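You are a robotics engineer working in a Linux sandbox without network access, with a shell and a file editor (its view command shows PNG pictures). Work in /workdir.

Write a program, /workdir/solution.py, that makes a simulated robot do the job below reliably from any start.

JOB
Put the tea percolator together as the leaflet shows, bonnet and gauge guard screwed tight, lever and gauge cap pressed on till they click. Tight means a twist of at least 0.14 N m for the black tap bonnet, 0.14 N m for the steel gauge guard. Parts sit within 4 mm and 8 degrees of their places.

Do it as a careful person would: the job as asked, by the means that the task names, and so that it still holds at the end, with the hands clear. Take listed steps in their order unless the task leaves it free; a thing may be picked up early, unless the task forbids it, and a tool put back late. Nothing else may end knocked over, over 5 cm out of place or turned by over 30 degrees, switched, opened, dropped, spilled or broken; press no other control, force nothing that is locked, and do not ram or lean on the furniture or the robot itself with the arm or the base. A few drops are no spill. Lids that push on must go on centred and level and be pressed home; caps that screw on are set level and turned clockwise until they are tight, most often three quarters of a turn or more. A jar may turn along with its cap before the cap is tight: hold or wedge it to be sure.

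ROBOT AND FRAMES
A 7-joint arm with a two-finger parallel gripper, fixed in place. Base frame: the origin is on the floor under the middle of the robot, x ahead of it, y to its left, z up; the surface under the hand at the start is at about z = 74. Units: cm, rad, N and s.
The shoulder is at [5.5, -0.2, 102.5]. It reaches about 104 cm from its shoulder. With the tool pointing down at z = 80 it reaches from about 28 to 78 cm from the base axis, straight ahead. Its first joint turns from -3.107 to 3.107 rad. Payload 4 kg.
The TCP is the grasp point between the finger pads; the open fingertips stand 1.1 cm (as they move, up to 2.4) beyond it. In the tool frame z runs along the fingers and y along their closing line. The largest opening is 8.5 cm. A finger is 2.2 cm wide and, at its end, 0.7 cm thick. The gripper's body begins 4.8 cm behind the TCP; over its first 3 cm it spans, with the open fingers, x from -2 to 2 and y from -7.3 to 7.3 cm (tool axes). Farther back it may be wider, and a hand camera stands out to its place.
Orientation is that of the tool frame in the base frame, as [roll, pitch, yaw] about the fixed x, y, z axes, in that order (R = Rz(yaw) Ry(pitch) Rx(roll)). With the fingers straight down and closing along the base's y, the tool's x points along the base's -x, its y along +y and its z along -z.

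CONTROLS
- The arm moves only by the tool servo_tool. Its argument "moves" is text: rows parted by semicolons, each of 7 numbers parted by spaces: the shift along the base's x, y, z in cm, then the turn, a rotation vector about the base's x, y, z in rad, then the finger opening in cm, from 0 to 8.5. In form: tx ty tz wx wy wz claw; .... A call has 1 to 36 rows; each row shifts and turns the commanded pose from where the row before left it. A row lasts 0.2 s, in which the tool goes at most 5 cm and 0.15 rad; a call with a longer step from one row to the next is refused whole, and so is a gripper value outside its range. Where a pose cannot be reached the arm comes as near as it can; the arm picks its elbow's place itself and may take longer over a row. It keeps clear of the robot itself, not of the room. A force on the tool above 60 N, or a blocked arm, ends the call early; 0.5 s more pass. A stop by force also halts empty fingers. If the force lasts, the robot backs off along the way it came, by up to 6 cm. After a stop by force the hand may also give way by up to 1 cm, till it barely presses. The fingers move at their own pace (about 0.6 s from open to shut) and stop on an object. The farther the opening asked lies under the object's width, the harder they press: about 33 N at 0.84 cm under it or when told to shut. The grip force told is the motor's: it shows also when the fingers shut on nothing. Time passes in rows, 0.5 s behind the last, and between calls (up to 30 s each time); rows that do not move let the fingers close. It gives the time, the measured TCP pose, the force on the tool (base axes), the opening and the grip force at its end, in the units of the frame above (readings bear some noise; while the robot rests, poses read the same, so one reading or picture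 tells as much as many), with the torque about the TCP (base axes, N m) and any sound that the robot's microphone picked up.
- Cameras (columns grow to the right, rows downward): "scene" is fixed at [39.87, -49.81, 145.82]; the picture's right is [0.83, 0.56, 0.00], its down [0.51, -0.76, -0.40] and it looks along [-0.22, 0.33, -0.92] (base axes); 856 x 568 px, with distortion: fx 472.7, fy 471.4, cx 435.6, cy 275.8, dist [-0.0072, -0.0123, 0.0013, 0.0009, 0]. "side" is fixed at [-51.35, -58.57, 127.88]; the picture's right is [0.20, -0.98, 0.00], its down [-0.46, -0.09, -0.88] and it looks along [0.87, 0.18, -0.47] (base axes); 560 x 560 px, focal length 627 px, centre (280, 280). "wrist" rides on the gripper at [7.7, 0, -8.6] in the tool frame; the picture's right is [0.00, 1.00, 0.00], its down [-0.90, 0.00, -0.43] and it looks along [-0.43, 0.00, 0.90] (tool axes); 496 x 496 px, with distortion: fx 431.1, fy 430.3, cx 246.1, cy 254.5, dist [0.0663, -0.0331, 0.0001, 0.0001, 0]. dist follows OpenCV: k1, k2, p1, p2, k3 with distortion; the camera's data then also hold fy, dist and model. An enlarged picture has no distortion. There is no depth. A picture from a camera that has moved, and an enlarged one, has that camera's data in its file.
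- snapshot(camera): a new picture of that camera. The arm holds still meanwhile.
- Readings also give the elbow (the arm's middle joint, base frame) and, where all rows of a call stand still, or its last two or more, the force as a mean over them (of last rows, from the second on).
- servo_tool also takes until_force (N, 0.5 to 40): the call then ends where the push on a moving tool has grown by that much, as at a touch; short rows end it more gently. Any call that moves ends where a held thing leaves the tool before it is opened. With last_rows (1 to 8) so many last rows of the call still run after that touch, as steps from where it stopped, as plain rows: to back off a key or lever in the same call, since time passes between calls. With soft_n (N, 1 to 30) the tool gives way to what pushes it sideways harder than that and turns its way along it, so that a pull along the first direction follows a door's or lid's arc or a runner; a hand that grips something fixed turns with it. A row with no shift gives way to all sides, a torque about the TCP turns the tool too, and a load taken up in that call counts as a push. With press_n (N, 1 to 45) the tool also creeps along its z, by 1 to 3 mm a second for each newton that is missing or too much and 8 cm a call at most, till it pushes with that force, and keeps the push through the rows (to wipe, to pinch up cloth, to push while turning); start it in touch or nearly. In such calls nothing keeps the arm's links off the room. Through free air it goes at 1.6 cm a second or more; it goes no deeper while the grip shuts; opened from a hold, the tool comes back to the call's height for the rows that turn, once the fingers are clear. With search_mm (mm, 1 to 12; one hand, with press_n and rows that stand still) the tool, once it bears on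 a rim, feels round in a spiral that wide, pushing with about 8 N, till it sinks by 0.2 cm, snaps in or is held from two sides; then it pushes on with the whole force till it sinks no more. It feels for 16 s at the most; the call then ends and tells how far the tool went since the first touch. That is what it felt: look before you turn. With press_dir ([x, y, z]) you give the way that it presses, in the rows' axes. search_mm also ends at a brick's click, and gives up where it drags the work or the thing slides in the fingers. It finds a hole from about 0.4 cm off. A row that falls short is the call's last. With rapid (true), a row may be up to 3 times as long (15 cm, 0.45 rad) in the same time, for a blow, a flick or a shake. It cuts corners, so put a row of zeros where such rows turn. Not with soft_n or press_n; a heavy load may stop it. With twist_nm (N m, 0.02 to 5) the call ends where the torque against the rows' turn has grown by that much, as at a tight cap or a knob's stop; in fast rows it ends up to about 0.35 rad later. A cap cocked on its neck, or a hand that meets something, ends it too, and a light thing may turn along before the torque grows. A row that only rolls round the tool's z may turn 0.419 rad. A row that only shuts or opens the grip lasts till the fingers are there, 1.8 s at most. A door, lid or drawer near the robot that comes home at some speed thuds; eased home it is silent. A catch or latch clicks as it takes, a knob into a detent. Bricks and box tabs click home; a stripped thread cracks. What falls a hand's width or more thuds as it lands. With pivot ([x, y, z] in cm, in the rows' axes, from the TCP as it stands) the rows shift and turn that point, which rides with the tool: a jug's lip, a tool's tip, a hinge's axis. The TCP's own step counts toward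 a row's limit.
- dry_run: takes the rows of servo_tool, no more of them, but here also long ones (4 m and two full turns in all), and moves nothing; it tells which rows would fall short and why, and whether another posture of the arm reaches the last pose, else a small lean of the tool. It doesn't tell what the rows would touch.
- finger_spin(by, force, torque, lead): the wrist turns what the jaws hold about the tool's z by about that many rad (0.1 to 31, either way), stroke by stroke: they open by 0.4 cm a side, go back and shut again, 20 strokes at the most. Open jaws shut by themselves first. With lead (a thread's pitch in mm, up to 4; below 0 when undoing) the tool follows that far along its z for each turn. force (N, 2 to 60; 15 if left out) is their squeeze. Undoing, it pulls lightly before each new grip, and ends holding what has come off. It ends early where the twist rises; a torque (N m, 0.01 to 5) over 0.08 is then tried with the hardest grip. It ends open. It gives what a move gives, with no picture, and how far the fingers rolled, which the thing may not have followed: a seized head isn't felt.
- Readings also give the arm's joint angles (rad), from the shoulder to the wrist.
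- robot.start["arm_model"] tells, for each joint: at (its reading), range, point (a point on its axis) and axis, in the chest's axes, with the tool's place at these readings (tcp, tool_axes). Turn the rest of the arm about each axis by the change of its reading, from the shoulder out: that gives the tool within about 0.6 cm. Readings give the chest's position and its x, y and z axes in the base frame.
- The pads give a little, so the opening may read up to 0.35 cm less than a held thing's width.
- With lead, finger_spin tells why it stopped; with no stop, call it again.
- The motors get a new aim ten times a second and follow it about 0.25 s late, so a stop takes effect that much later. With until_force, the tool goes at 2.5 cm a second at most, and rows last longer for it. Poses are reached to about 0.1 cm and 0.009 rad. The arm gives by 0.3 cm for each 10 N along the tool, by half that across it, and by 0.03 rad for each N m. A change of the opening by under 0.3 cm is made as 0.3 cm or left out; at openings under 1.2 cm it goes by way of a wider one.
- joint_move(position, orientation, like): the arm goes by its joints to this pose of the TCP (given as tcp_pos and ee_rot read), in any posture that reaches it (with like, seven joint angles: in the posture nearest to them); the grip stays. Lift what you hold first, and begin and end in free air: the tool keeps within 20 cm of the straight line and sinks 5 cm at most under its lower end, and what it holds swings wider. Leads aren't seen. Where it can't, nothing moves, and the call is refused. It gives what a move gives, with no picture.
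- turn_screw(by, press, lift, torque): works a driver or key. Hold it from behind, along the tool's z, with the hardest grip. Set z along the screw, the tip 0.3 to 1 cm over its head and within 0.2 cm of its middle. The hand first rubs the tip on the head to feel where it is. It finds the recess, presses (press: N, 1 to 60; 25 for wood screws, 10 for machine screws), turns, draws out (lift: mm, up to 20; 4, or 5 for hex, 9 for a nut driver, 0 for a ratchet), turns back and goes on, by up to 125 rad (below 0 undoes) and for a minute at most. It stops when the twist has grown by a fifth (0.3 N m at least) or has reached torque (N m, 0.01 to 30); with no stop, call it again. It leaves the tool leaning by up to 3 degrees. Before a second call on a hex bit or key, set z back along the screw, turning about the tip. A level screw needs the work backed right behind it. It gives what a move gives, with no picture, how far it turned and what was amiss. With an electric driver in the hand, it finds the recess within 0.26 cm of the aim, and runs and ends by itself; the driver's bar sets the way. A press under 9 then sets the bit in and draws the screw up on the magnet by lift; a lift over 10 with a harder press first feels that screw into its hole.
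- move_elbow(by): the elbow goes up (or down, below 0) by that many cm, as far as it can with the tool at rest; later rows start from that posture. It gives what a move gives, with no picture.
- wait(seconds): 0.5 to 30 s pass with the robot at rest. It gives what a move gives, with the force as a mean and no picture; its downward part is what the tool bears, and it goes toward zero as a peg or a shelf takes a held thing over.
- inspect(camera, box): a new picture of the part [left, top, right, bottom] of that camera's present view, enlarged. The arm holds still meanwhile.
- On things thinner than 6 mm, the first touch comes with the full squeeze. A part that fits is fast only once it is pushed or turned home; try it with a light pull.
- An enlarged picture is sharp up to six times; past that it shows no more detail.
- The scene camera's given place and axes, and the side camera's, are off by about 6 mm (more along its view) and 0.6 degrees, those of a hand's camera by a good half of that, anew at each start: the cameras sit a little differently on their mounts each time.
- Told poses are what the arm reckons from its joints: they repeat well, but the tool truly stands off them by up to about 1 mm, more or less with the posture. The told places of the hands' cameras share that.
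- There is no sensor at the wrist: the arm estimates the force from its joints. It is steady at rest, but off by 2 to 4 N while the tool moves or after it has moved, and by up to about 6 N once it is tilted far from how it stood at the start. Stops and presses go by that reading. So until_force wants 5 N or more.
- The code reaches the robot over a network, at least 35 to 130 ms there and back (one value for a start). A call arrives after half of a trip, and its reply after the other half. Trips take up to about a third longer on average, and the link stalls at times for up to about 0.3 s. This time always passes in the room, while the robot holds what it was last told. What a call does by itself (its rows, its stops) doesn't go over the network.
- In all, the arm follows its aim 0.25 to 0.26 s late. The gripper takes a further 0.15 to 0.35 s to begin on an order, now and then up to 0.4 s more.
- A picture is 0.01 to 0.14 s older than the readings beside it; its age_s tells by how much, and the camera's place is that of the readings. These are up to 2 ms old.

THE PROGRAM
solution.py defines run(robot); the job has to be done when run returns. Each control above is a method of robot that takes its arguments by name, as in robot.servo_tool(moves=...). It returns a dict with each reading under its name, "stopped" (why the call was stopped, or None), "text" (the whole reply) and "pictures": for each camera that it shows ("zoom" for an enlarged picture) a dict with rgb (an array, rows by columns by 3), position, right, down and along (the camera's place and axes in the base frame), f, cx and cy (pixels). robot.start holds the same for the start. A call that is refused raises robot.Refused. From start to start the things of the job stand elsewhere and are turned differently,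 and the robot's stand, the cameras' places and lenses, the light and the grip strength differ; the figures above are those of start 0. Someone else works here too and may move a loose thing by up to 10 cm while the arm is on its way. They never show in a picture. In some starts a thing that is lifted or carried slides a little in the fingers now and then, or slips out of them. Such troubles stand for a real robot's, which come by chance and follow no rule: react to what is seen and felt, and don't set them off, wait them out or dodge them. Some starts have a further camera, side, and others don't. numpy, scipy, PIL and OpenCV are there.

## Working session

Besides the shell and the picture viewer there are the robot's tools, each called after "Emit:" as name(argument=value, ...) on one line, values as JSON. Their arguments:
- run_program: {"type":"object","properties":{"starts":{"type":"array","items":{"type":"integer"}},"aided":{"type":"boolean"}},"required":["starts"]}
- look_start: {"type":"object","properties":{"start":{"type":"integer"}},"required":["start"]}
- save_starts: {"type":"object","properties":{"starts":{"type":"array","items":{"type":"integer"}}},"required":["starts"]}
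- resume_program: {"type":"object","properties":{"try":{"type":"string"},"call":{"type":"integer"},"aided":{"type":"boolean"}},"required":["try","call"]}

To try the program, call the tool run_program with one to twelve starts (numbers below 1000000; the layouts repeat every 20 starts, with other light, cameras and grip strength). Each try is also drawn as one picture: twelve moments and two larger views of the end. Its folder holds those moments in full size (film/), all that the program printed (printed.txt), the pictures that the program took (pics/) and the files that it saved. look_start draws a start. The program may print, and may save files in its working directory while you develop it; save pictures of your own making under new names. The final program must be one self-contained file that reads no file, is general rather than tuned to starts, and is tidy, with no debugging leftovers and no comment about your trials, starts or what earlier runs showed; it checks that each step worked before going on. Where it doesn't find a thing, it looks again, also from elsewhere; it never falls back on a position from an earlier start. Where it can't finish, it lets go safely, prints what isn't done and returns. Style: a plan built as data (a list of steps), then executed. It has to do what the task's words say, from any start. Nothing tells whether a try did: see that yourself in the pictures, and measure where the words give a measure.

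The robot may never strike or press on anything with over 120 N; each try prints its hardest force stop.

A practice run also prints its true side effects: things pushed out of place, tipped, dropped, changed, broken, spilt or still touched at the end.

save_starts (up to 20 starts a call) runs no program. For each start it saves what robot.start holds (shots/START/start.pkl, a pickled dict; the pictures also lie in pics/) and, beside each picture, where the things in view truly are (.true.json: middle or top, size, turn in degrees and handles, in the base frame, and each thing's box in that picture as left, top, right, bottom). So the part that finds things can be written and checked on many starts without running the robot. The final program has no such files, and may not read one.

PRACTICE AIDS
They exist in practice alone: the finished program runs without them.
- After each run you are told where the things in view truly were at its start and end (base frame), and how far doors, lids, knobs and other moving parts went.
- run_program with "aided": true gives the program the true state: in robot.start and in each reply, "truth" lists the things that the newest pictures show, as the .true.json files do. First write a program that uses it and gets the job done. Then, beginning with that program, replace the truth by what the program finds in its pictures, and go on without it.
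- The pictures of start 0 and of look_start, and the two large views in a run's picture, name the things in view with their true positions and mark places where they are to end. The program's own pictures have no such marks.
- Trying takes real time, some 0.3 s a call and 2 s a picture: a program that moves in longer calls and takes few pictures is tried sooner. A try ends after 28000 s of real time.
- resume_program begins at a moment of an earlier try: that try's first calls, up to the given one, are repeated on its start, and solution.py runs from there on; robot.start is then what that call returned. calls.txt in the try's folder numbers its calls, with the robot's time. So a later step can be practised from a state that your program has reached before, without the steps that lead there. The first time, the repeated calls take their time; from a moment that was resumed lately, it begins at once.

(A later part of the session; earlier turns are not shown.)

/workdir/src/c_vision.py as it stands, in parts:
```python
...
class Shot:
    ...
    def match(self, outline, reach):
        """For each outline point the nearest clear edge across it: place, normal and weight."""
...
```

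Emit:
run_program(starts=[80,81,82,83,84,85,86,87,88,92], aided=true)

```text
start 80: the program ran to its end; ended at 786 s after 472 calls; force stops 0; side effects: none; picture: runs/038_start80/film.png
truly, at the start (base frame, cm): tea percolator middle [30.8, -31.8, 85.2], turned -135.0 degrees; white valve cup middle [28.6, -55.0, 75.9], turned -134.0 degrees; brass plunger middle [9.9, -38.5, 77.2], turned -134.0 degrees; orange gauge seal middle [14.4, -69.5, 75.2], turned -134.0 degrees; clear gauge tube middle [5.7, -42.8, 78.7], turned -134.0 degrees; steel riser stem middle [-1.7, -51.0, 80.8], turned -134.0 degrees; steel tea basket middle [66.9, -15.4, 76.4], turned -135.0 degrees; steel basket cover middle [57.0, -25.3, 75.7], turned -135.0 degrees; percolator lid middle [49.6, -8.0, 76.8], turned -135.0 degrees; grey drip pan middle [17.9, -51.0, 75.4], turned -134.0 degrees; black tap bonnet middle [23.1, -60.1, 75.8], turned -134.0 degrees; red tap lever middle [18.7, -64.9, 77.5], turned -134.0 degrees; steel gauge guard middle [7.0, -53.0, 78.9], turned -134.0 degrees; blue gauge cap middle [2.4, -57.9, 75.9], turned -134.0 degrees
truly, at the end (base frame, cm): tea percolator middle [30.8, -31.7, 85.2], turned -135.0 degrees; white valve cup middle [23.2, -23.9, 85.7], turned -135.0 degrees; brass plunger middle [23.2, -24.0, 87.8], turned -120.0 degrees; orange gauge seal middle [27.4, -28.3, 86.0], turned -134.0 degrees; clear gauge tube middle [27.4, -28.4, 91.1], turned -104.0 degrees; steel riser stem middle [35.7, -36.5, 88.4], turned -104.0 degrees; steel tea basket middle [35.6, -36.5, 91.5], turned -159.0 degrees; steel basket cover middle [35.7, -36.6, 94.2], turned -151.0 degrees; percolator lid middle [35.6, -36.7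, 98.1], turned -165.0 degrees; grey drip pan middle [23.3, -23.9, 75.8], turned -136.0 degrees; black tap bonnet middle [23.1, -23.9, 86.6], turned -134.0 degrees; red tap lever middle [23.1, -23.9, 91.1], turned -134.0 degrees; steel gauge guard middle [27.4, -28.3, 89.3], turned -103.0 degrees; blue gauge cap middle [27.4, -28.3, 94.5], turned -105.0 degrees
SLID tube [-0.11  0.    0.33] [-0.09  0.02  0.36] 0 # 344
SLID cap [-0.01 -0.   -0.38] [-0.03 -0.06 -0.37] 0 # 367
real 606 calls 472 drip pan [-0.18 -0.21 -0.  ] tilt 0 yaw -1.0 age 0;

start 81: the program ran to its end; ended at 802 s after 468 calls; force stops 0; side effects: none; picture: runs/038_start81/film.png
truly, at the start (base frame, cm): tea percolator middle [39.5, 9.0, 85.2], turned -90.0 degrees; white valve cup middle [54.5, -9.0, 75.9], turned -90.0 degrees; brass plunger middle [29.5, -10.0, 77.2], turned -90.0 degrees; orange gauge seal middle [54.2, -29.3, 75.2], turned -90.0 degrees; clear gauge tube middle [29.5, -16.0, 78.7], turned -90.0 degrees; steel riser stem middle [29.8, -27.0, 80.8], turned -90.0 degrees; steel tea basket middle [52.5, 44.0, 76.4], turned -90.0 degrees; steel basket cover middle [52.5, 30.0, 75.7], turned -90.0 degrees; percolator lid middle [35.0, 37.0, 76.8], turned -90.0 degrees; grey drip pan middle [44.0, -13.5, 75.4], turned -90.0 degrees; black tap bonnet middle [54.0, -16.5, 75.8], turned -90.0 degrees; red tap lever middle [54.2, -23.0, 77.5], turned -90.0 degrees; steel gauge guard middle [37.5, -22.5, 78.9], turned -90.0 degrees; blue gauge cap middle [37.5, -29.2, 75.9], turned -90.0 degrees; teal parts tray middle [42.0, -19.0, 75.1], turned -90.0 degrees
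truly, at the end (base frame, cm): tea percolator middle [39.4, 9.0, 85.2], turned -90.0 degrees; white valve cup middle [28.4, 9.0, 85.7], turned -88.0 degrees; brass plunger middle [28.4, 9.0, 87.8], turned -45.0 degrees; orange gauge seal middle [34.5, 9.0, 86.0], turned -60.0 degrees; clear gauge tube middle [34.5, 8.9, 91.1], turned -45.0 degrees; steel riser stem middle [46.2, 9.0, 88.4], turned -30.0 degrees; steel tea basket middle [46.3, 9.0, 91.5], turned -114.0 degrees; steel basket cover middle [46.3, 9.0, 94.2], turned -105.0 degrees; percolator lid middle [46.2, 9.0, 98.1], turned -120.0 degrees; grey drip pan middle [28.5, 9.0, 75.8], turned -89.0 degrees; black tap bonnet middle [28.4, 9.0, 86.6], turned -15.0 degrees; red tap lever middle [28.4, 9.0, 91.1], turned -89.0 degrees; steel gauge guard middle [34.5, 9.0, 89.3], turned -44.0 degrees; blue gauge cap middle [34.5, 9.0, 94.5], turned -31.0 degrees
SLID basket [-0.05  0.    0.25] [-0.03  0.05  0.14] 0 # 413
real 623 calls 468

start 82: the program ran to its end; ended at 779 s after 472 calls; force stops 0; side effects: none; picture: runs/038_start82/film.png
truly, at the start (base frame, cm): tea percolator middle [38.6, -40.4, 85.2], turned -132.0 degrees; white valve cup middle [35.7, -62.6, 75.9], turned -135.0 degrees; brass plunger middle [17.3, -45.6, 77.2], turned -135.0 degrees; orange gauge seal middle [21.2, -76.7, 75.2], turned -135.0 degrees; clear gauge tube middle [13.1, -49.8, 78.7], turned -135.0 degrees; steel riser stem middle [5.5, -57.8, 80.8], turned -135.0 degrees; steel tea basket middle [75.6, -20.9, 76.4], turned 51.0 degrees; steel basket cover middle [65.1, -32.1, 75.7], turned 25.0 degrees; percolator lid middle [56.7, -14.2, 76.8], turned -134.0 degrees; grey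 drip pan middle [25.1, -58.3, 75.4], turned -135.0 degrees; black tap bonnet middle [30.1, -67.5, 75.8], turned -135.0 degrees; red tap lever middle [25.6, -72.3, 77.5], turned -135.0 degrees; steel gauge guard middle [14.2, -60.1, 78.9], turned -135.0 degrees; blue gauge cap middle [9.4, -64.8, 75.9], turned -135.0 degrees; teal parts tray middle [19.8, -60.8, 75.1], turned -135.0 degrees
truly, at the end (base frame, cm): tea percolator middle [38.6, -40.3, 85.2], turned -133.0 degrees; white valve cup middle [30.6, -32.9, 85.7], turned -135.0 degrees; brass plunger middle [30.6, -32.8, 87.8], turned -120.0 degrees; orange gauge seal middle [35.1, -37.0, 86.0], turned -120.0 degrees; clear gauge tube middle [35.0, -36.9, 91.1], turned -120.0 degrees; steel riser stem middle [43.6, -44.9, 88.4], turned -105.0 degrees; steel tea basket middle [43.7, -44.9, 91.5], turned 22.0 degrees; steel basket cover middle [43.6, -45.0, 94.2], turned 10.0 degrees; percolator lid middle [43.7, -45.0, 98.1], turned -164.0 degrees; grey drip pan middle [30.6, -32.8, 75.8], turned -132.0 degrees; black tap bonnet middle [30.5, -32.9, 86.6], turned -120.0 degrees; red tap lever middle [30.5, -32.9, 91.1], turned -132.0 degrees; steel gauge guard middle [35.0, -37.0, 89.3], turned -119.0 degrees; blue gauge cap middle [35.0, -37.0, 94.5], turned -120.0 degrees
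SLID lever [ 0.15 -0.   -0.25] [ 0.03  0.02 -0.06] 0 # 213
real 573 calls 472

start 83: the program ran to its end; ended at 802 s after 471 calls; force stops 0; side effects: none; picture: runs/038_start83/film.png
truly, at the start (base frame, cm): tea percolator middle [30.7, -39.2, 85.2], turned -135.0 degrees; white valve cup middle [28.7, -62.6, 75.9], turned -135.0 degrees; brass plunger middle [10.3, -45.6, 77.2], turned -135.0 degrees; orange gauge seal middle [14.1, -76.7, 75.2], turned -135.0 degrees; clear gauge tube middle [6.0, -49.8, 78.7], turned -135.0 degrees; steel riser stem middle [-1.5, -57.8, 80.8], turned -135.0 degrees; steel tea basket middle [67.5, -23.5, 76.4], turned -124.0 degrees; steel basket cover middle [54.0, -36.2, 75.7], turned 25.0 degrees; percolator lid middle [47.4, -16.2, 76.8], turned -135.0 degrees; grey drip pan middle [18.1, -58.3, 75.4], turned -135.0 degrees; black tap bonnet middle [23.0, -67.5, 75.8], turned -135.0 degrees; red tap lever middle [18.6, -72.3, 77.5], turned -135.0 degrees; steel gauge guard middle [7.1, -60.1, 78.9], turned -135.0 degrees; blue gauge cap middle [2.4, -64.8, 75.9], turned -135.0 degrees; teal parts tray middle [12.8, -60.8, 75.1], turned -135.0 degrees
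truly, at the end (base frame, cm): tea percolator middle [30.8, -39.1, 85.2], turned -136.0 degrees; white valve cup middle [23.1, -31.3, 85.7], turned -135.0 degrees; brass plunger middle [23.1, -31.3, 87.8], turned -121.0 degrees; orange gauge seal middle [27.4, -35.6, 86.0], turned -135.0 degrees; clear gauge tube middle [27.3, -35.6, 91.1], turned -105.0 degrees; steel riser stem middle [35.4, -43.9, 88.4], turned -105.0 degrees; steel tea basket middle [35.4, -43.9, 91.5], turned -141.0 degrees; steel basket cover middle [35.4, -43.9, 94.2], turned 25.0 degrees; percolator lid middle [35.5, -44.0, 98.1], turned -150.0 degrees; grey drip pan middle [23.1, -31.3, 75.8], turned -136.0 degrees; black tap bonnet middle [23.1, -31.3, 86.6], turned -121.0 degrees; red tap lever middle [23.1, -31.3, 91.1], turned -134.0 degrees; steel gauge guard middle [27.4, -35.6, 89.3], turned -104.0 degrees; blue gauge cap middle [27.4, -35.6, 94.5], turned -105.0 degrees
real 596 calls 471

start 84: the program ran to its end; ended at 1047 s after 587 calls; force stops 0; side effects: none; picture: runs/038_start84/film.png
truly, at the start (base frame, cm): tea percolator middle [34.4, -42.7, 85.2], turned -133.0 degrees; white valve cup middle [32.2, -66.1, 75.9], turned -135.0 degrees; brass plunger middle [13.8, -49.1, 77.2], turned -135.0 degrees; orange gauge seal middle [17.6, -80.2, 75.2], turned -135.0 degrees; clear gauge tube middle [9.6, -53.4, 78.7], turned -135.0 degrees; steel riser stem middle [2.0, -61.4, 80.8], turned -135.0 degrees; steel tea basket middle [70.7, -22.4, 76.4], turned 85.0 degrees; steel basket cover middle [61.9, -35.5, 75.7], turned -129.0 degrees; percolator lid middle [52.7, -19.0, 76.8], turned -129.0 degrees; grey drip pan middle [21.6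, -61.9, 75.4], turned -135.0 degrees; black tap bonnet middle [26.5, -71.1, 75.8], turned -135.0 degrees; red tap lever middle [22.1, -75.8, 77.5], turned -135.0 degrees; steel gauge guard middle [10.6, -63.6, 78.9], turned -135.0 degrees; blue gauge cap middle [5.9, -68.4, 75.9], turned -135.0 degrees; teal parts tray middle [58.2, -23.4, 74.7], turned -129.0 degrees
truly, at the end (base frame, cm): tea percolator middle [34.4, -42.7, 85.2], turned -133.0 degrees; white valve cup middle [26.4, -35.2, 85.7], turned -134.0 degrees; brass plunger middle [26.4, -35.2, 87.8], turned -94.0 degrees; orange gauge seal middle [30.9, -39.5, 86.0], turned -104.0 degrees; clear gauge tube middle [30.9, -39.5, 91.1], turned -137.0 degrees; steel riser stem middle [39.4, -47.4, 88.4], turned -106.0 degrees; steel tea basket middle [39.4, -47.4, 91.5], turned 70.0 degrees; percolator lid middle [39.3, -47.4, 98.1], turned -147.0 degrees; grey drip pan middle [26.5, -35.2, 75.8], turned -133.0 degrees; black tap bonnet middle [26.4, -35.2, 86.6], turned -52.0 degrees; red tap lever middle [26.4, -35.2, 91.1], turned -133.0 degrees; steel gauge guard middle [30.9, -39.4, 89.3], turned 88.0 degrees; blue gauge cap middle [30.9, -39.4, 94.5], turned -105.0 degrees
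SLID cap [ 0.03  0.   -0.4 ] [ 0.03  0.02 -0.36] 0 # 421
cover: the arm is stopped on its way; trying again
DROPPED cover [ 58.7 -33.2 102.3] ['heard: thud'] # 492
SLID cover [-0.03  0.    0.36] [-0.02 -0.02  0.42] 0 # 551
real 747 calls 587 cover [-0.25  0.03  0.  ] tilt 0 yaw 0 age 2;

start 85: the program ran to its end; ended at 1076 s after 552 calls; force stops 0; side effects: none; picture: runs/038_start85/film.png
truly, at the start (base frame, cm): tea percolator middle [39.5, -1.0, 85.2], turned -90.0 degrees; white valve cup middle [54.9, -18.9, 75.9], turned -90.0 degrees; brass plunger middle [29.9, -19.8, 77.2], turned -90.0 degrees; orange gauge seal middle [54.5, -39.2, 75.2], turned -90.0 degrees; clear gauge tube middle [29.9, -25.8, 78.7], turned -90.0 degrees; steel riser stem middle [30.2, -36.8, 80.8], turned -90.0 degrees; steel tea basket middle [53.0, 33.9, 76.4], turned -90.0 degrees; steel basket cover middle [53.8, 21.4, 75.7], turned -143.0 degrees; percolator lid middle [35.5, 26.9, 76.8], turned -90.0 degrees; grey drip pan middle [44.4, -23.3, 75.4], turned -90.0 degrees; black tap bonnet middle [54.4, -26.4, 75.8], turned -90.0 degrees; red tap lever middle [54.6, -32.9, 77.5], turned -90.0 degrees; steel gauge guard middle [37.9, -32.3, 78.9], turned -90.0 degrees; blue gauge cap middle [37.8, -39.0, 75.9], turned -90.0 degrees; teal parts tray middle [42.4, -28.8, 75.1], turned -90.0 degrees
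truly, at the end (base frame, cm): tea percolator middle [39.4, -0.9, 85.2], turned -90.0 degrees; white valve cup middle [28.5, -0.8, 85.7], turned -73.0 degrees; brass plunger middle [28.5, -0.8, 87.8], turned -61.0 degrees; orange gauge seal middle [34.5, -1.0, 86.0], turned -59.0 degrees; clear gauge tube middle [34.5, -0.9, 91.1], turned -45.0 degrees; steel riser stem middle [46.3, -0.9, 88.4], turned -45.0 degrees; steel tea basket middle [46.2, -0.9, 91.5], turned -115.0 degrees; percolator lid middle [46.3, -1.0, 98.1], turned -135.0 degrees; grey drip pan middle [28.4, -0.8, 75.8], turned -90.0 degrees; black tap bonnet middle [28.5, -0.9, 86.6], turned -89.0 degrees; red tap lever middle [28.5, -0.9, 91.1], turned -89.0 degrees; steel gauge guard middle [34.6, -0.9, 89.3], turned -44.0 degrees; blue gauge cap middle [34.6, -0.9, 94.5], turned -45.0 degrees
seal: it is not between the fingers; trying again
SLID guard [ 0.35 -0.   -0.02] [ 0.05  0.07 -0.11] 2 # 327
SLID guard [-0.84 -0.    0.01] [-0.32  0.06 -0.04] 4 # 333
SLID guard [ 0.51 -0.   -0.01] [0.58 0.02 0.02] 7 # 339
SLID guard [-0.47  0.    0.11] [-0.07 -0.06 -0.02] 1 # 351
SLID basket [-0.11 -0.    0.25] [-0.11 -0.04  0.07] 0 # 495
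real 754 calls 552

start 86: the program ran to its end; ended at 1402 s after 640 calls; force stops 0; side effects: none; picture: runs/038_start86/film.png
truly, at the start (base frame, cm): tea percolator middle [39.5, -1.0, 85.2], turned -90.0 degrees; white valve cup middle [54.5, -19.0, 75.9], turned -90.0 degrees; brass plunger middle [29.5, -20.0, 77.2], turned -90.0 degrees; orange gauge seal middle [54.2, -39.3, 75.2], turned -90.0 degrees; clear gauge tube middle [29.5, -26.0, 78.7], turned -90.0 degrees; steel riser stem middle [29.8, -37.0, 80.8], turned -90.0 degrees; steel tea basket middle [52.8, 33.4, 76.4], turned -90.0 degrees; steel basket cover middle [54.1, 21.1, 75.7], turned -150.0 degrees; percolator lid middle [35.3, 26.2, 76.8], turned -90.0 degrees; grey drip pan middle [44.0, -23.5, 75.4], turned -90.0 degrees; black tap bonnet middle [54.0, -26.5, 75.8], turned -90.0 degrees; red tap lever middle [54.2, -33.0, 77.5], turned -90.0 degrees; steel gauge guard middle [37.5, -32.5, 78.9], turned -90.0 degrees; blue gauge cap middle [37.5, -39.2, 75.9], turned -90.0 degrees; teal parts tray middle [42.3, 26.3, 74.7], turned -90.0 degrees
truly, at the end (base frame, cm): tea percolator middle [39.4, -0.9, 85.2], turned -91.0 degrees; white valve cup middle [28.4, -0.7, 85.7], turned -76.0 degrees; brass plunger middle [28.5, -0.7, 87.8], turned -61.0 degrees; orange gauge seal middle [34.6, -0.9, 86.0], turned -90.0 degrees; clear gauge tube middle [34.6, -0.9, 91.1], turned -45.0 degrees; steel riser stem middle [46.2, -0.9, 88.4], turned -30.0 degrees; steel tea basket middle [47.3, 35.5, 76.4], turned -92.0 degrees; steel basket cover middle [54.1, 21.1, 75.7], turned -150.0 degrees; percolator lid middle [35.3, 26.2, 76.8], turned -90.0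 degrees; grey drip pan middle [28.4, -0.6, 75.8], turned -91.0 degrees; black tap bonnet middle [28.4, -0.8, 86.6], turned -76.0 degrees; red tap lever middle [28.4, -0.8, 91.1], turned -90.0 degrees; steel gauge guard middle [34.5, -0.8, 89.3], turned -44.0 degrees; blue gauge cap middle [34.5, -0.8, 94.5], turned -45.0 degrees; teal parts tray middle [42.3, 26.3, 74.7], turned -90.0 degrees; green t-shirt middle [62.3, 61.8, 74.6], its own corners (two of the hem, then the upper outer ends) [[78.1, 66.7, 74.9], [78.0, 57.4, 74.9], [67.8, 52.0, 75.0], [67.8, 71.7, 73.7]], the middle of its top edge [80.5, 62.0, 74.2], 27% lying open
basket: it is not where it was; trying again
basket: the fingers meet something; trying again
basket: the fingers meet something; trying again
basket: the fingers meet something; trying again
basket: the fingers meet something; trying again
basket: the fingers meet something; trying again
basket: the fingers meet something; trying again
basket: the fingers meet something; trying again
basket: the fingers meet something; trying again
basket: the fingers meet something; trying again
basket: it keeps going wrong. Not done: basket, cover, lid
real 891 calls 640 basket [ -0.51 -36.53 -15.1 ] tilt 0 yaw 0 age 0; cover [ -7.56 -22.25 -18.5 ] tilt 0 yaw 0 age 0; lid [ 11.32 -27.02 -21.3 ] tilt 0 yaw 0 age 0;

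start 87: the program ran to its end; ended at 1011 s after 527 calls; force stops 0; side effects: none; picture: runs/038_start87/film.png
truly, at the start (base frame, cm): tea percolator middle [29.0, -37.6, 85.2], turned -138.0 degrees; white valve cup middle [25.1, -59.0, 75.9], turned -135.0 degrees; brass plunger middle [6.7, -42.1, 77.2], turned -135.0 degrees; orange gauge seal middle [10.6, -73.2, 75.2], turned -135.0 degrees; clear gauge tube middle [2.5, -46.3, 78.7], turned -135.0 degrees; steel riser stem middle [-5.1, -54.3, 80.8], turned -135.0 degrees; steel tea basket middle [62.2, -19.1, 76.4], turned -134.0 degrees; steel basket cover middle [52.4, -29.1, 75.7], turned -134.0 degrees; percolator lid middle [44.8, -11.9, 76.8], turned -134.0 degrees; grey drip pan middle [14.5, -54.8, 75.4], turned -135.0 degrees; black tap bonnet middle [19.5, -64.0, 75.8], turned -135.0 degrees; red tap lever middle [15.0, -68.7, 77.5], turned -135.0 degrees; steel gauge guard middle [3.6, -56.6, 78.9], turned -135.0 degrees; blue gauge cap middle [-1.2, -61.3, 75.9], turned -135.0 degrees; teal parts tray middle [9.2, -57.3, 75.1], turned -135.0 degrees
truly, at the end (base frame, cm): tea percolator middle [29.0, -37.6, 85.2], turned -138.0 degrees; white valve cup middle [21.8, -29.4, 85.7], turned -120.0 degrees; brass plunger middle [21.8, -29.5, 87.8], turned -105.0 degrees; orange gauge seal middle [25.8, -34.0, 86.0], turned -102.0 degrees; clear gauge tube middle [25.8, -34.0, 91.1], turned -105.0 degrees; steel riser stem middle [33.5, -42.7, 88.4], turned -105.0 degrees; steel tea basket middle [33.5, -42.7, 91.5], turned -165.0 degrees; steel basket cover middle [33.5, -42.8, 94.2], turned -165.0 degrees; percolator lid middle [33.7, -42.7, 98.1],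 turned 180.0 degrees; grey drip pan middle [21.9, -29.4, 75.8], turned -139.0 degrees; black tap bonnet middle [21.7, -29.4, 86.6], turned -120.0 degrees; red tap lever middle [21.7, -29.4, 91.1], turned -137.0 degrees; steel gauge guard middle [25.8, -34.0, 89.3], turned -104.0 degrees; blue gauge cap middle [25.8, -34.0, 94.5], turned -106.0 degrees
seal: it is not where it was; trying again
a look is left out: the arm does not get there
SLID lid [ 0.01 -0.    0.34] [-0.02 -0.07  0.38] 1 # 516
real 710 calls 527 drip pan [-0.16 -0.21 -0.  ] tilt 0 yaw -1.0 age 0;

start 88: the program ran to its end; ended at 784 s after 462 calls; force stops 0; side effects: none; picture: runs/038_start88/film.png
truly, at the start (base frame, cm): tea percolator middle [27.2, -35.7, 85.2], turned -135.0 degrees; white valve cup middle [25.6, -58.6, 75.9], turned -135.0 degrees; brass plunger middle [7.1, -41.8, 77.2], turned -135.0 degrees; orange gauge seal middle [11.1, -72.9, 75.2], turned -135.0 degrees; clear gauge tube middle [2.9, -46.0, 78.7], turned -135.0 degrees; steel riser stem middle [-4.6, -54.1, 80.8], turned -135.0 degrees; steel tea basket middle [60.1, -18.2, 76.4], turned 157.0 degrees; steel basket cover middle [51.3, -30.0, 75.7], turned -135.0 degrees; percolator lid middle [43.8, -12.7, 76.8], turned -135.0 degrees; grey drip pan middle [15.0, -54.4, 75.4], turned -135.0 degrees; black tap bonnet middle [20.0, -63.6, 75.8], turned -135.0 degrees; red tap lever middle [15.6, -68.4, 77.5], turned -135.0 degrees; steel gauge guard middle [4.0, -56.3, 78.9], turned -135.0 degrees; blue gauge cap middle [-0.7, -61.0, 75.9], turned -135.0 degrees; teal parts tray middle [9.7, -56.9, 75.1], turned -135.0 degrees; teal parts tray middle [48.8, -17.7, 74.7], turned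 -135.0 degrees
truly, at the end (base frame, cm): tea percolator middle [27.2, -35.6, 85.2], turned -135.0 degrees; brass plunger middle [19.5, -27.8, 87.8], turned -121.0 degrees; orange gauge seal middle [23.7, -32.2, 86.0], turned -135.0 degrees; clear gauge tube middle [23.8, -32.2, 91.1], turned -104.0 degrees; steel riser stem middle [32.1, -40.5, 88.4], turned -105.0 degrees; steel tea basket middle [32.0, -40.5, 91.5], turned 127.0 degrees; steel basket cover middle [32.1, -40.5, 94.2], turned -150.0 degrees; percolator lid middle [32.0, -40.5, 98.1], turned -165.0 degrees; grey drip pan middle [19.5, -27.8, 75.8], turned -135.0 degrees; black tap bonnet middle [19.5, -27.8, 86.6], turned -134.0 degrees; red tap lever middle [19.5, -27.8, 91.1], turned -134.0 degrees; steel gauge guard middle [23.8, -32.2, 89.3], turned -104.0 degrees; blue gauge cap middle [23.8, -32.2, 94.5], turned -104.0 degrees; teal parts tray middle [9.7, -56.9, 75.1], turned -135.0 degrees
real 586 calls 462

start 92: the program ran to its end; ended at 952 s after 517 calls; force stops 0; side effects: none; picture: runs/038_start92/film.png
truly, at the start (base frame, cm): tea percolator middle [40.4, -0.7, 85.2], turned -92.0 degrees; white valve cup middle [54.5, -19.0, 75.9], turned -90.0 degrees; brass plunger middle [29.5, -20.0, 77.2], turned -90.0 degrees; orange gauge seal middle [54.2, -39.3, 75.2], turned -90.0 degrees; clear gauge tube middle [29.5, -26.0, 78.7], turned -90.0 degrees; steel riser stem middle [29.8, -37.0, 80.8], turned -90.0 degrees; steel tea basket middle [52.5, 37.5, 76.4], turned -84.0 degrees; steel basket cover middle [54.1, 23.6, 75.7], turned -84.0 degrees; percolator lid middle [35.9, 28.6, 76.8], turned -84.0 degrees; grey drip pan middle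 [44.0, -23.5, 75.4], turned -90.0 degrees; black tap bonnet middle [54.0, -26.5, 75.8], turned -90.0 degrees; red tap lever middle [54.2, -33.0, 77.5], turned -90.0 degrees; steel gauge guard middle [37.5, -32.5, 78.9], turned -90.0 degrees; blue gauge cap middle [37.5, -39.2, 75.9], turned -90.0 degrees; teal parts tray middle [42.8, 29.4, 74.7], turned -84.0 degrees
truly, at the end (base frame, cm): tea percolator middle [40.4, -0.7, 85.2], turned -92.0 degrees; white valve cup middle [29.5, -0.3, 85.7], turned -76.0 degrees; brass plunger middle [29.5, -0.3, 87.8], turned -61.0 degrees; orange gauge seal middle [35.5, -0.5, 86.0], turned -60.0 degrees; clear gauge tube middle [35.4, -0.5, 91.1], turned -90.0 degrees; steel riser stem middle [47.1, -0.9, 88.4], turned -30.0 degrees; steel tea basket middle [47.1, -0.9, 91.5], turned -112.0 degrees; steel basket cover middle [47.2, -0.9, 94.2], turned -114.0 degrees; percolator lid middle [47.3, -0.9, 98.1], turned -129.0 degrees; grey drip pan middle [29.5, -0.3, 75.8], turned -92.0 degrees; black tap bonnet middle [29.5, -0.3, 86.6], turned -149.0 degrees; red tap lever middle [29.5, -0.3, 91.1], turned -91.0 degrees; steel gauge guard middle [35.6, -0.5, 89.3], turned -44.0 degrees; blue gauge cap middle [35.6, -0.5, 94.5], turned -45.0 degrees
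cover: it is not between the fingers; trying again
SLID cover [-0.11  0.    0.24] [-0.08 -0.05  0.26] 0 # 484
real 696 calls 517
```

```bash
cd /workdir/runs/038_start86; awk '/^STEP basket 0/{f=1} f' log.txt | grep -E "^(STEP|TROUBLE|close|wide|choose|examine|MOVED)|\|" | cut -c1-260 | head -32; ls | grep -E "^o4[0-9][0-9]" | head -20
```

```text
STEP basket 0 real 537.009
choose basket 0.0 [0.    0.    4.389] 1.8 (30, 0) (0, 0) 1.195 0.799
MOVED steel tea basket [52.8, 33.4, 76.4] -90.0 0 #407 -> [51.1, 34.0, 76.4] -90.0 0 #408
MOVED steel tea basket [51.1, 34.0, 76.4] -90.0 0 #408 -> [49.7, 34.7, 76.4] -91.0 0 #409
examine basket [52.783 34.028 74.398] [ 0.008  0.63  -0.002] 0.0 0.153 1 err [ 3.08 -0.67 -0.  ] tilt 0
TROUBLE it is not where it was # 409
MOVED steel tea basket [49.7, 34.7, 76.4] -91.0 0 #409 -> [47.4, 35.7, 76.4] -90.0 0 #410
   #410 servo 4  [52.73 33.4  85.41] err [-0.04  0.    0.01] [ 0.    -0.002  0.001] F [-1.0, 1.1, -1.2] M [-0.1, -0.04, -0.09] w 3.46 0.0 q7 -0.25 t 694.4 | None ['mean force: [-0.93, 1.18, -1.21]']
   #411 servo 4  [52.73 33.4  85.4 ] err [-0.04  0.   -0.  ] [ 0.    -0.002  0.001] F [-1.0, 1.2, -1.2] M [-0.1, -0.05, -0.08] w 3.46 0.1 q7 -0.25 t 695.8 | None ['mean force: [-0.96, 1.18, -1.22]']
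STEP basket 1 real 549.894
close basket False [(0.06, 1)] [53.996 33.088 78.524] err [ 6.6  -2.61  2.12] tilt 0
wide basket True [(0.95, [47.5, 35.7, 76.8]), (0.85, [47.5, 35.8, 76.3]), (0.85, [47.5, 35.8, 76.3]), (0.84, [47.5, 35.8, 76.3])] [47.4, 35.7, 76.4]
close basket True [(0.95, 180), (0.79, 0), (0.78, 0), (0.78, 0), (0.78, 0), (0.22, 1)] [47.461 35.731 76.705] err [0.06 0.03 0.31] tilt 0
choose basket -0.936 [ 0.017 -0.01   1.966] 9.04 (30, -30) (-10, 60) 1.191 0.778
   #453 servo 7 {'until_force': 10} [47.32 35.75 79.83] err [-0.16  0.01  3.4 ] [-0.001  0.003 -0.006] F [-1.1, -0.1, 2.2] M [-0.05, -0.17, 0.09] w 8.53 1.6 q7 -0.22 t 822.9 | stopped in row 4: the force on the tool changed by as much as was asked []
TROUBLE the fingers meet something # 453
   #454 servo 4  [47.37 35.68 79.87] err [ 0.05 -0.07  0.04] [0.001 0.    0.002] F [-0.3, 0.1, 1.2] M [0.02, -0.07, 0.09] w 8.53 1.2 q7 -0.22 t 824.2 | None ['mean force: [-0.59, 0.08, 1.44]']
   #455 servo 4  [47.37 35.68 79.86] err [ 0.05 -0.07  0.03] [0.001 0.    0.002] F [-0.2, -0.1, 1.2] M [0.02, -0.07, 0.08] w 8.53 0.9 q7 -0.22 t 825.6 | None ['mean force: [-0.27, -0.02, 1.21]']
STEP basket 2 real 630.242
close basket False [(0.81, 179)] [47.523 35.556 76.538] err [0.02 0.06 0.14] tilt 0
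choose basket -0.936 [ 0.    -0.465  1.584] 9.04 (90, -30) (10, 60) 1.157 0.766
   #473 servo 24  [ 46.74  34.85 102.31] err [ 0.46 -0.09 -0.09] [ 0.132 -0.053 -0.678] F [0.6, 0.4, 0.2] M [0.0, 0.18, -0.07] w 8.5 0.0 q7 0.24 t 886.6 | None ['out of reach, approached as far as the arm can: row 19 (row 19: joint 6 at its end (1 is at the sh
   #477 servo 7 {'until_force': 10} [47.5  36.24 79.7 ] err [-0.02  0.22  2.88] [ 0.    -0.001 -0.001] F [-0.3, 0.8, 0.8] M [-0.11, 0.36, 0.04] w 8.6 2.2 q7 0.79 t 905.9 | stopped in row 5: the force on the tool changed by as much as was asked []
TROUBLE the fingers meet something # 477
   #478 servo 4  [47.56 36.16 79.75] err [ 0.06 -0.08  0.05] [-0.    -0.003 -0.002] F [-0.6, 0.6, 0.8] M [-0.02, 0.23, 0.0] w 8.57 1.5 q7 0.79 t 907.2 | None ['mean force: [-0.61, 0.73, 0.73]']
   #479 servo 4  [47.56 36.15 79.75] err [ 0.06 -0.09  0.05] [-0.    -0.002 -0.003] F [-0.5, 0.6, 0.9] M [-0.02, 0.24, 0.01] w 8.57 1.4 q7 0.79 t 908.6 | None ['mean force: [-0.53, 0.62, 0.86]']
STEP basket 3 real 673.753
close basket False [(0.83, 180)] [47.531 35.446 76.645] err [0.03 0.05 0.24] tilt 0
choose basket -0.936 [0.403 0.233 1.584] 9.04 (-30, -30) (10, 60) 1.139 0.766
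   #499 servo 7 {'until_force': 10} [47.98 35.11 79.83] err [ 0.05 -0.1   3.01] [ 0.007 -0.003 -0.005] F [-1.1, 0.5, 2.6] M [-0.08, -0.27, 0.28] w 8.53 0.1 q7 -0.58 t 976.6 | stopped in row 4: the force on the tool changed by as much as was asked []
TROUBLE the fingers meet something # 499
   #500 servo 4  [47.99 35.13 79.84] err [0.01 0.02 0.01] [-0.001  0.006  0.002] F [-1.2, 0.5, 2.3] M [-0.02, -0.21, 0.25] w 8.53 0.9 q7 -0.58 t 978.0 | None ['mean force: [-1.12, 0.47, 2.34]']
o400_stem.jpg
o409_basket.jpg
o427_close.jpg
o449_close.jpg
o471_close.jpg
o495_close.jpg
```

```bash
cd /workdir/runs/038_start85; awk '/^STEP guard 0/{f=1} /^STEP tube/{f=0} f' log.txt | grep -vE "^stroke" | sed 's/ q7.* t [0-9.]*//' | cut -c1-215 | sed -n 12,62p
```

```text
neighbour stem 0.748 1.0 err [-0.2   0.06 -0.  ] tilt 0
neighbour guard 0.677 1.0 err [-0.14  0.02 -0.  ] tilt 0
neighbour cap 0.747 1.0 err [-0.08  0.05  0.05] tilt 0
neighbour tube 0.701 1.0 err [-0.17  0.11 -0.  ] tilt 0
   #317 servo 13 {'until_force': 18} [ 37.84 -32.14  90.43] err [0.16 0.11 0.03] [0.001 0.002 0.004] F [1.2, 1.3, 0.6] M [-0.01, 0.2, 0.15] w 3.64 0.1
examine guard [ 37.749 -32.342  74.387] [ 0.074 -0.087 -0.013] 0.0 0.677 1 err [-0.15 -0.04 -0.01] tilt 0
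   #319 servo 7 {'until_force': 10} [ 37.9  -32.14  84.8 ] err [0.15 0.2  0.03] [0.001 0.002 0.003] F [0.9, 0.5, 1.8] M [0.09, 0.22, 0.13] w 3.64 0.0
examine guard [ 37.715 -32.298  74.295] [-0.035  0.045 -0.092] -0.0 0.799 1 err [-0.19  0.   -0.11] tilt 0
   #321 servo 5  [ 37.91 -32.14  84.83] err [0.16 0.2  0.06] [-0.     0.     0.003] F [0.9, 0.5, 2.3] M [0.11, 0.2, 0.12] w 2.04 33.5 | None ['mean force: [0.93, 0.49, 2.11]']
   #322 servo 2 {'until_force': 15} [ 37.95 -32.24  87.8 ] err [0.2  0.1  0.03] [-0.     0.     0.003] F [0.4, 0.4, -2.6] M [0.12, 0.05, -0.04] w 2.04 33.3
   #323 servo 6  [ 38.03 -32.05 110.56] err [0.08 0.19 0.12] [-0.     0.     0.003] F [0.6, -0.7, -2.4] M [0.16, 0.04, 0.01] w 2.04 33.4
   #324 servo 12  [ 34.53  -0.82 110.49] err [0.07 0.13 0.05] [ 0.002 -0.001 -0.   ] F [2.7, 1.2, -0.9] M [0.16, 0.1, 0.07] w 2.04 33.3
moved? 160 0.68
   #326 servo 10 {'until_force': 18} [ 34.62  -0.84 101.13] err [ 0.16  0.11 -0.01] [ 0.002 -0.    -0.001] F [2.2, 1.1, 1.5] M [-0.03, 0.27, 0.1] w 2.04 33.3
in hand guard [ 0.687 -0.    -0.034] 4.248 0.434 true offset [ 0.051  0.068 -0.114] 2 w 2.04 33.3
   #328 servo 5 {'until_force': 8} [34.7  -0.85 97.67] err [0.16 0.09 0.04] [-0.     0.001 -0.   ] F [1.6, -0.5, 1.3] M [0.22, 0.22, 0.21] w 2.04 33.1
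   #329 servo 2  [34.53 -0.86 97.65] err [0.14 0.18 0.05] [0.    0.001 0.002] F [1.7, -0.5, 0.9] M [0.29, 0.37, 0.13] w 2.04 33.6
   #330 servo 2  [34.47 -0.97 97.61] err [0.08 0.13 0.02] [0.001 0.001 0.001] F [1.7, 0.0, 0.5] M [0.17, 0.26, 0.14] w 2.04 32.8
   #331 servo 2  [34.6  -0.92 97.62] err [0.17 0.17 0.02] [-0.     0.001  0.003] F [0.8, 0.6, -0.3] M [0.01, 0.01, 0.25] w 2.04 32.9
   #332 servo 9 {'until_force': 6} [34.57 -0.93 96.27] err [0.14 0.16 1.17] [-0.    -0.001  0.003] F [1.2, -1.2, 2.5] M [0.41, 0.03, 0.13] w 2.04 33.1 | stopped in row 7: the force on the tool changed by as much as 
touch guard [ 0.039  0.013 11.837] 11.4
in hand guard [-1.712 -0.    -0.012] -11.084 0.497 true offset [-0.323  0.062 -0.04 ] 4 w 2.04 33.1
   #334 servo 9 {'press_n': 11, 'press_dir': [0, 0, -1]} [34.6  -0.94 96.27] err [ 0.03 -0.01  0.  ] [ 0.002  0.002 -0.   ] F [-0.2, -1.2, 10.3] M [0.44, 0.12, 0.13] w 2.04 33.0 | None ['mean force: [-0.22, -1.3, 9.
   #335 servo 1  [34.59 -0.94 96.27] err [-0.01  0.    0.  ] [-0.002 -0.     0.   ] F [-0.5, -1.0, 3.7] M [0.17, -0.08, 0.05] w 2.04 33.2
NUDGED guard [-1.667 -0.008 11.977] 11.4
   #336 servo 1 {'until_force': 15} [34.57 -0.94 97.42] err [-0.03  0.   -0.07] [-0.002 -0.     0.   ] F [0.6, -0.4, -2.5] M [0.25, 0.09, -0.08] w 2.04 33.0
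   #337 servo 3  [34.47 -0.96 97.61] err [ 0.   -0.02 -0.11] [ 0.004 -0.003  0.   ] F [0.8, 0.2, -1.0] M [0.28, 0.17, -0.03] w 2.04 32.9
   #338 servo 9 {'until_force': 6} [34.47 -0.9  97.29] err [0.   0.04 2.07] [ 0.004 -0.001  0.   ] F [2.0, 1.0, 0.7] M [0.08, 0.2, 0.1] w 2.04 33.0 | stopped in row 4: the force on the tool changed by as much as was
touch guard [ 0.241  0.087 12.848] 11.4
in hand guard [ 1.077 -0.     0.019] 7.179 0.517 true offset [0.58  0.022 0.018] 7 w 2.04 33.0
   #340 servo 9 {'press_n': 11, 'press_dir': [0, 0, -1]} [34.55 -0.95 97.21] err [ 0.08 -0.05 -0.08] [ 0.002 -0.006  0.001] F [-0.4, 0.3, 11.0] M [0.18, -0.03, 0.06] w 2.04 33.3 | None ['mean force: [0.76, 0.82, 9.9
   #341 servo 1  [34.47 -0.94 97.22] err [-0.08  0.01  0.01] [-0.004  0.002 -0.   ] F [1.5, -0.1, 4.4] M [0.33, 0.16, 0.2] w 2.04 33.1
NUDGED guard [ 1.353  0.031 12.893] 11.4
   #342 servo 1 {'until_force': 15} [34.44 -0.97 97.36] err [-0.11 -0.02 -0.16] [-0.007  0.006  0.   ] F [-0.1, -0.5, -2.1] M [0.24, -0.07, 0.09] w 2.04 33.0
   #343 servo 2  [34.28 -0.93 97.62] err [-0.1  -0.   -0.15] [-0.006  0.006  0.002] F [1.0, -0.3, 0.1] M [0.17, 0.24, -0.11] w 2.04 32.9
   #344 servo 9 {'until_force': 6} [34.29 -0.94 96.23] err [-0.09 -0.01  0.96] [-0.006  0.006  0.002] F [1.5, 0.8, 0.2] M [-0.1, 0.16, 0.15] w 2.04 33.5 | stopped in row 7: the force on the tool changed by as much a
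touch guard [-0.239 -0.06  11.813] 11.4
in hand guard [-0.215 -0.     0.02 ] -1.302 0.545 true offset [-0.073  0.019  0.014] 2 w 2.04 33.5
   #346 servo 9 {'press_n': 11, 'press_dir': [0, 0, -1]} [34.31 -0.95 96.22] err [ 0.02 -0.01 -0.01] [-0.001 -0.003  0.   ] F [0.8, -0.5, 10.5] M [0.04, 0.25, 0.15] w 2.04 33.1 | None ['mean force: [0.52, -0.31, 10.
   #347 servo 1  [34.31 -0.92 96.22] err [0.   0.03 0.  ] [0. 0. 0.] F [1.3, -0.2, 5.9] M [0.1, 0.11, -0.01] w 2.04 33.2
NUDGED guard [-0.188 -0.05  11.803] 11.4
   #348 servo 1 {'until_force': 15} [34.23 -0.95 97.41] err [-0.08  0.   -0.21] [-0.     0.003  0.002] F [1.3, -0.1, 0.5] M [0.11, 0.23, -0.09] w 2.04 32.9
   #349 servo 2  [34.49 -1.14 97.63] err [-0.06  0.01 -0.19] [ 0.001  0.001 -0.007] F [-0.4, -0.6, -0.5] M [0.16, -0.06, 0.05] w 2.04 33.2
   #350 servo 9 {'until_force': 6} [34.56 -1.16 96.2 ] err [ 0.01 -0.01  0.88] [ 0.001  0.001 -0.007] F [1.3, 0.2, 0.8] M [-0.02, 0.23, 0.14] w 2.04 33.2 | stopped in row 7: the force on the tool changed by as much 
touch guard [ 0.083 -0.205 11.783] 11.4
in hand guard [-0.885  0.     0.09 ] -5.254 0.557 true offset [-0.072 -0.058 -0.017] 1 w 2.04 33.2
   #352 servo 9 {'press_n': 11, 'press_dir': [0, 0, -1]} [34.58 -1.17 96.19] err [ 0.02 -0.01 -0.01] [ 0.001 -0.    -0.   ] F [-0.5, 0.2, 10.8] M [0.03, 0.31, 0.16] w 2.04 33.1 | None ['mean force: [-0.47, 0.02, 10.
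   #353 servo 1  [34.53 -1.15 96.19] err [-0.05  0.02  0.  ] [-0.003 -0.002  0.001] F [2.9, -0.4, 2.4] M [-0.06, 0.43, 0.02] w 2.04 33.7
NUDGED guard [-0.812 -0.215 11.687] 11.4
   #354 servo 4  [34.53 -1.13 96.09] err [-0.05  0.04 -0.1 ] [0.002 0.005 0.001] F [2.9, 0.4, 0.4] M [0.07, 0.32, 0.18] w 2.96 0.0 | None ['mean force: [2.71, 0.59, 1.03]']
   #355 servo 7  [34.53 -1.12 96.1 ] err [-0.05  0.05 -0.09] [-0.003 -0.002  0.005] F [0.5, 0.4, 1.2] M [-0.07, 0.08, -0.06] w 2.96 0.1
```

```bash
cd /workdir/runs; python3 - <<'E'
import glob,re,numpy as np
from collections import defaultdict
D=defaultdict(list)
for f in sorted(glob.glob('02[3-9]*/log.txt')+glob.glob('03[0-48]*/log.txt')):
    prev=None
    for l in open(f):
        if l.startswith('STEP'): prev=None
        m=re.match(r'in hand (.*?) \[(.*?)\] (\S+) (\S+) true offset \[(.*?)\] (\d+)',l)
        if m:
            n=m[1]; e=np.array(m[2].split(),float); t=np.array(m[5].split(),float)
            D[n].append((f[:11],prev is None,e,float(m[3]),float(m[4]),t,int(m[6]))); prev=1
for n in ('guard','tube','stem','basket','cover','lid','drip pan','plunger','lever'):
    A=[d for d in D[n] if d[1]]
    z=[d for d in A if d[6]==0]
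    print(n,len(A),'untilted: tip mean %.1f sd %.1f max %.1f; x sd %.2f; dz err mean %.2f sd %.2f'%(np.mean([d[3] for d in z]),np.std([d[3] for d in z]),np.max([abs(d[3]) for d in z]),np.std([d[2][0] for d in z]),np.mean([d[2][2]-d[5][2] for d in z]),np.std([d[2][2]-d[5][2] for d in z])), 'later checks',len(D[n])-len(A))
    for d in A:
        if 1<d[6]<40 and n not in('drip pan',): print('    ',d[0],'est tip %.1f foot x %.2f z %.2f share %.2f | true tilt %d mid'%(d[3],d[2][0],d[2][2],d[4],d[6]),d[5])
E
```

```text
guard 26 untilted: tip mean -0.1 sd 0.2 max 0.4; x sd 0.03; dz err mean 0.00 sd 0.04 later checks 7
     038_start85 est tip 4.2 foot x 0.69 z -0.03 share 0.43 | true tilt 2 mid [ 0.051  0.068 -0.114]
tube 25 untilted: tip mean -1.0 sd 0.5 max 1.6; x sd 0.09; dz err mean 0.01 sd 0.04 later checks 1
stem 25 untilted: tip mean -0.3 sd 0.1 max 0.6; x sd 0.03; dz err mean -0.06 sd 0.04 later checks 0
basket 24 untilted: tip mean -0.7 sd 0.3 max 1.4; x sd 0.04; dz err mean 0.13 sd 0.04 later checks 0
cover 24 untilted: tip mean -1.6 sd 0.7 max 2.8; x sd 0.03; dz err mean -0.01 sd 0.06 later checks 0
lid 24 untilted: tip mean -0.2 sd 0.2 max 0.6; x sd 0.03; dz err mean -0.04 sd 0.05 later checks 1
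drip pan 35 untilted: tip mean 0.4 sd 0.6 max 1.7; x sd 0.04; dz err mean 0.07 sd 0.09 later checks 0
plunger 27 untilted: tip mean -0.0 sd 0.0 max 0.0; x sd 0.05; dz err mean 0.05 sd 0.06 later checks 0
lever 26 untilted: tip mean 0.0 sd 0.0 max 0.0; x sd 0.06; dz err mean -0.00 sd 0.13 later checks 6
```

```bash
cd /workdir/runs/038_start85; ls o3[23]*held* o35*held*; python3 - <<'E'
import cv2,numpy as np
ims=[cv2.resize(cv2.imread(f),(480,480)) for f in ('o327_held.jpg','o333_held.jpg','o339_held.jpg')]
cv2.imwrite('/workdir/pics/m.png',np.hstack(ims))
E
```

```text
o327_held.jpg
o333_held.jpg
o339_held.jpg
o351_held.jpg
```

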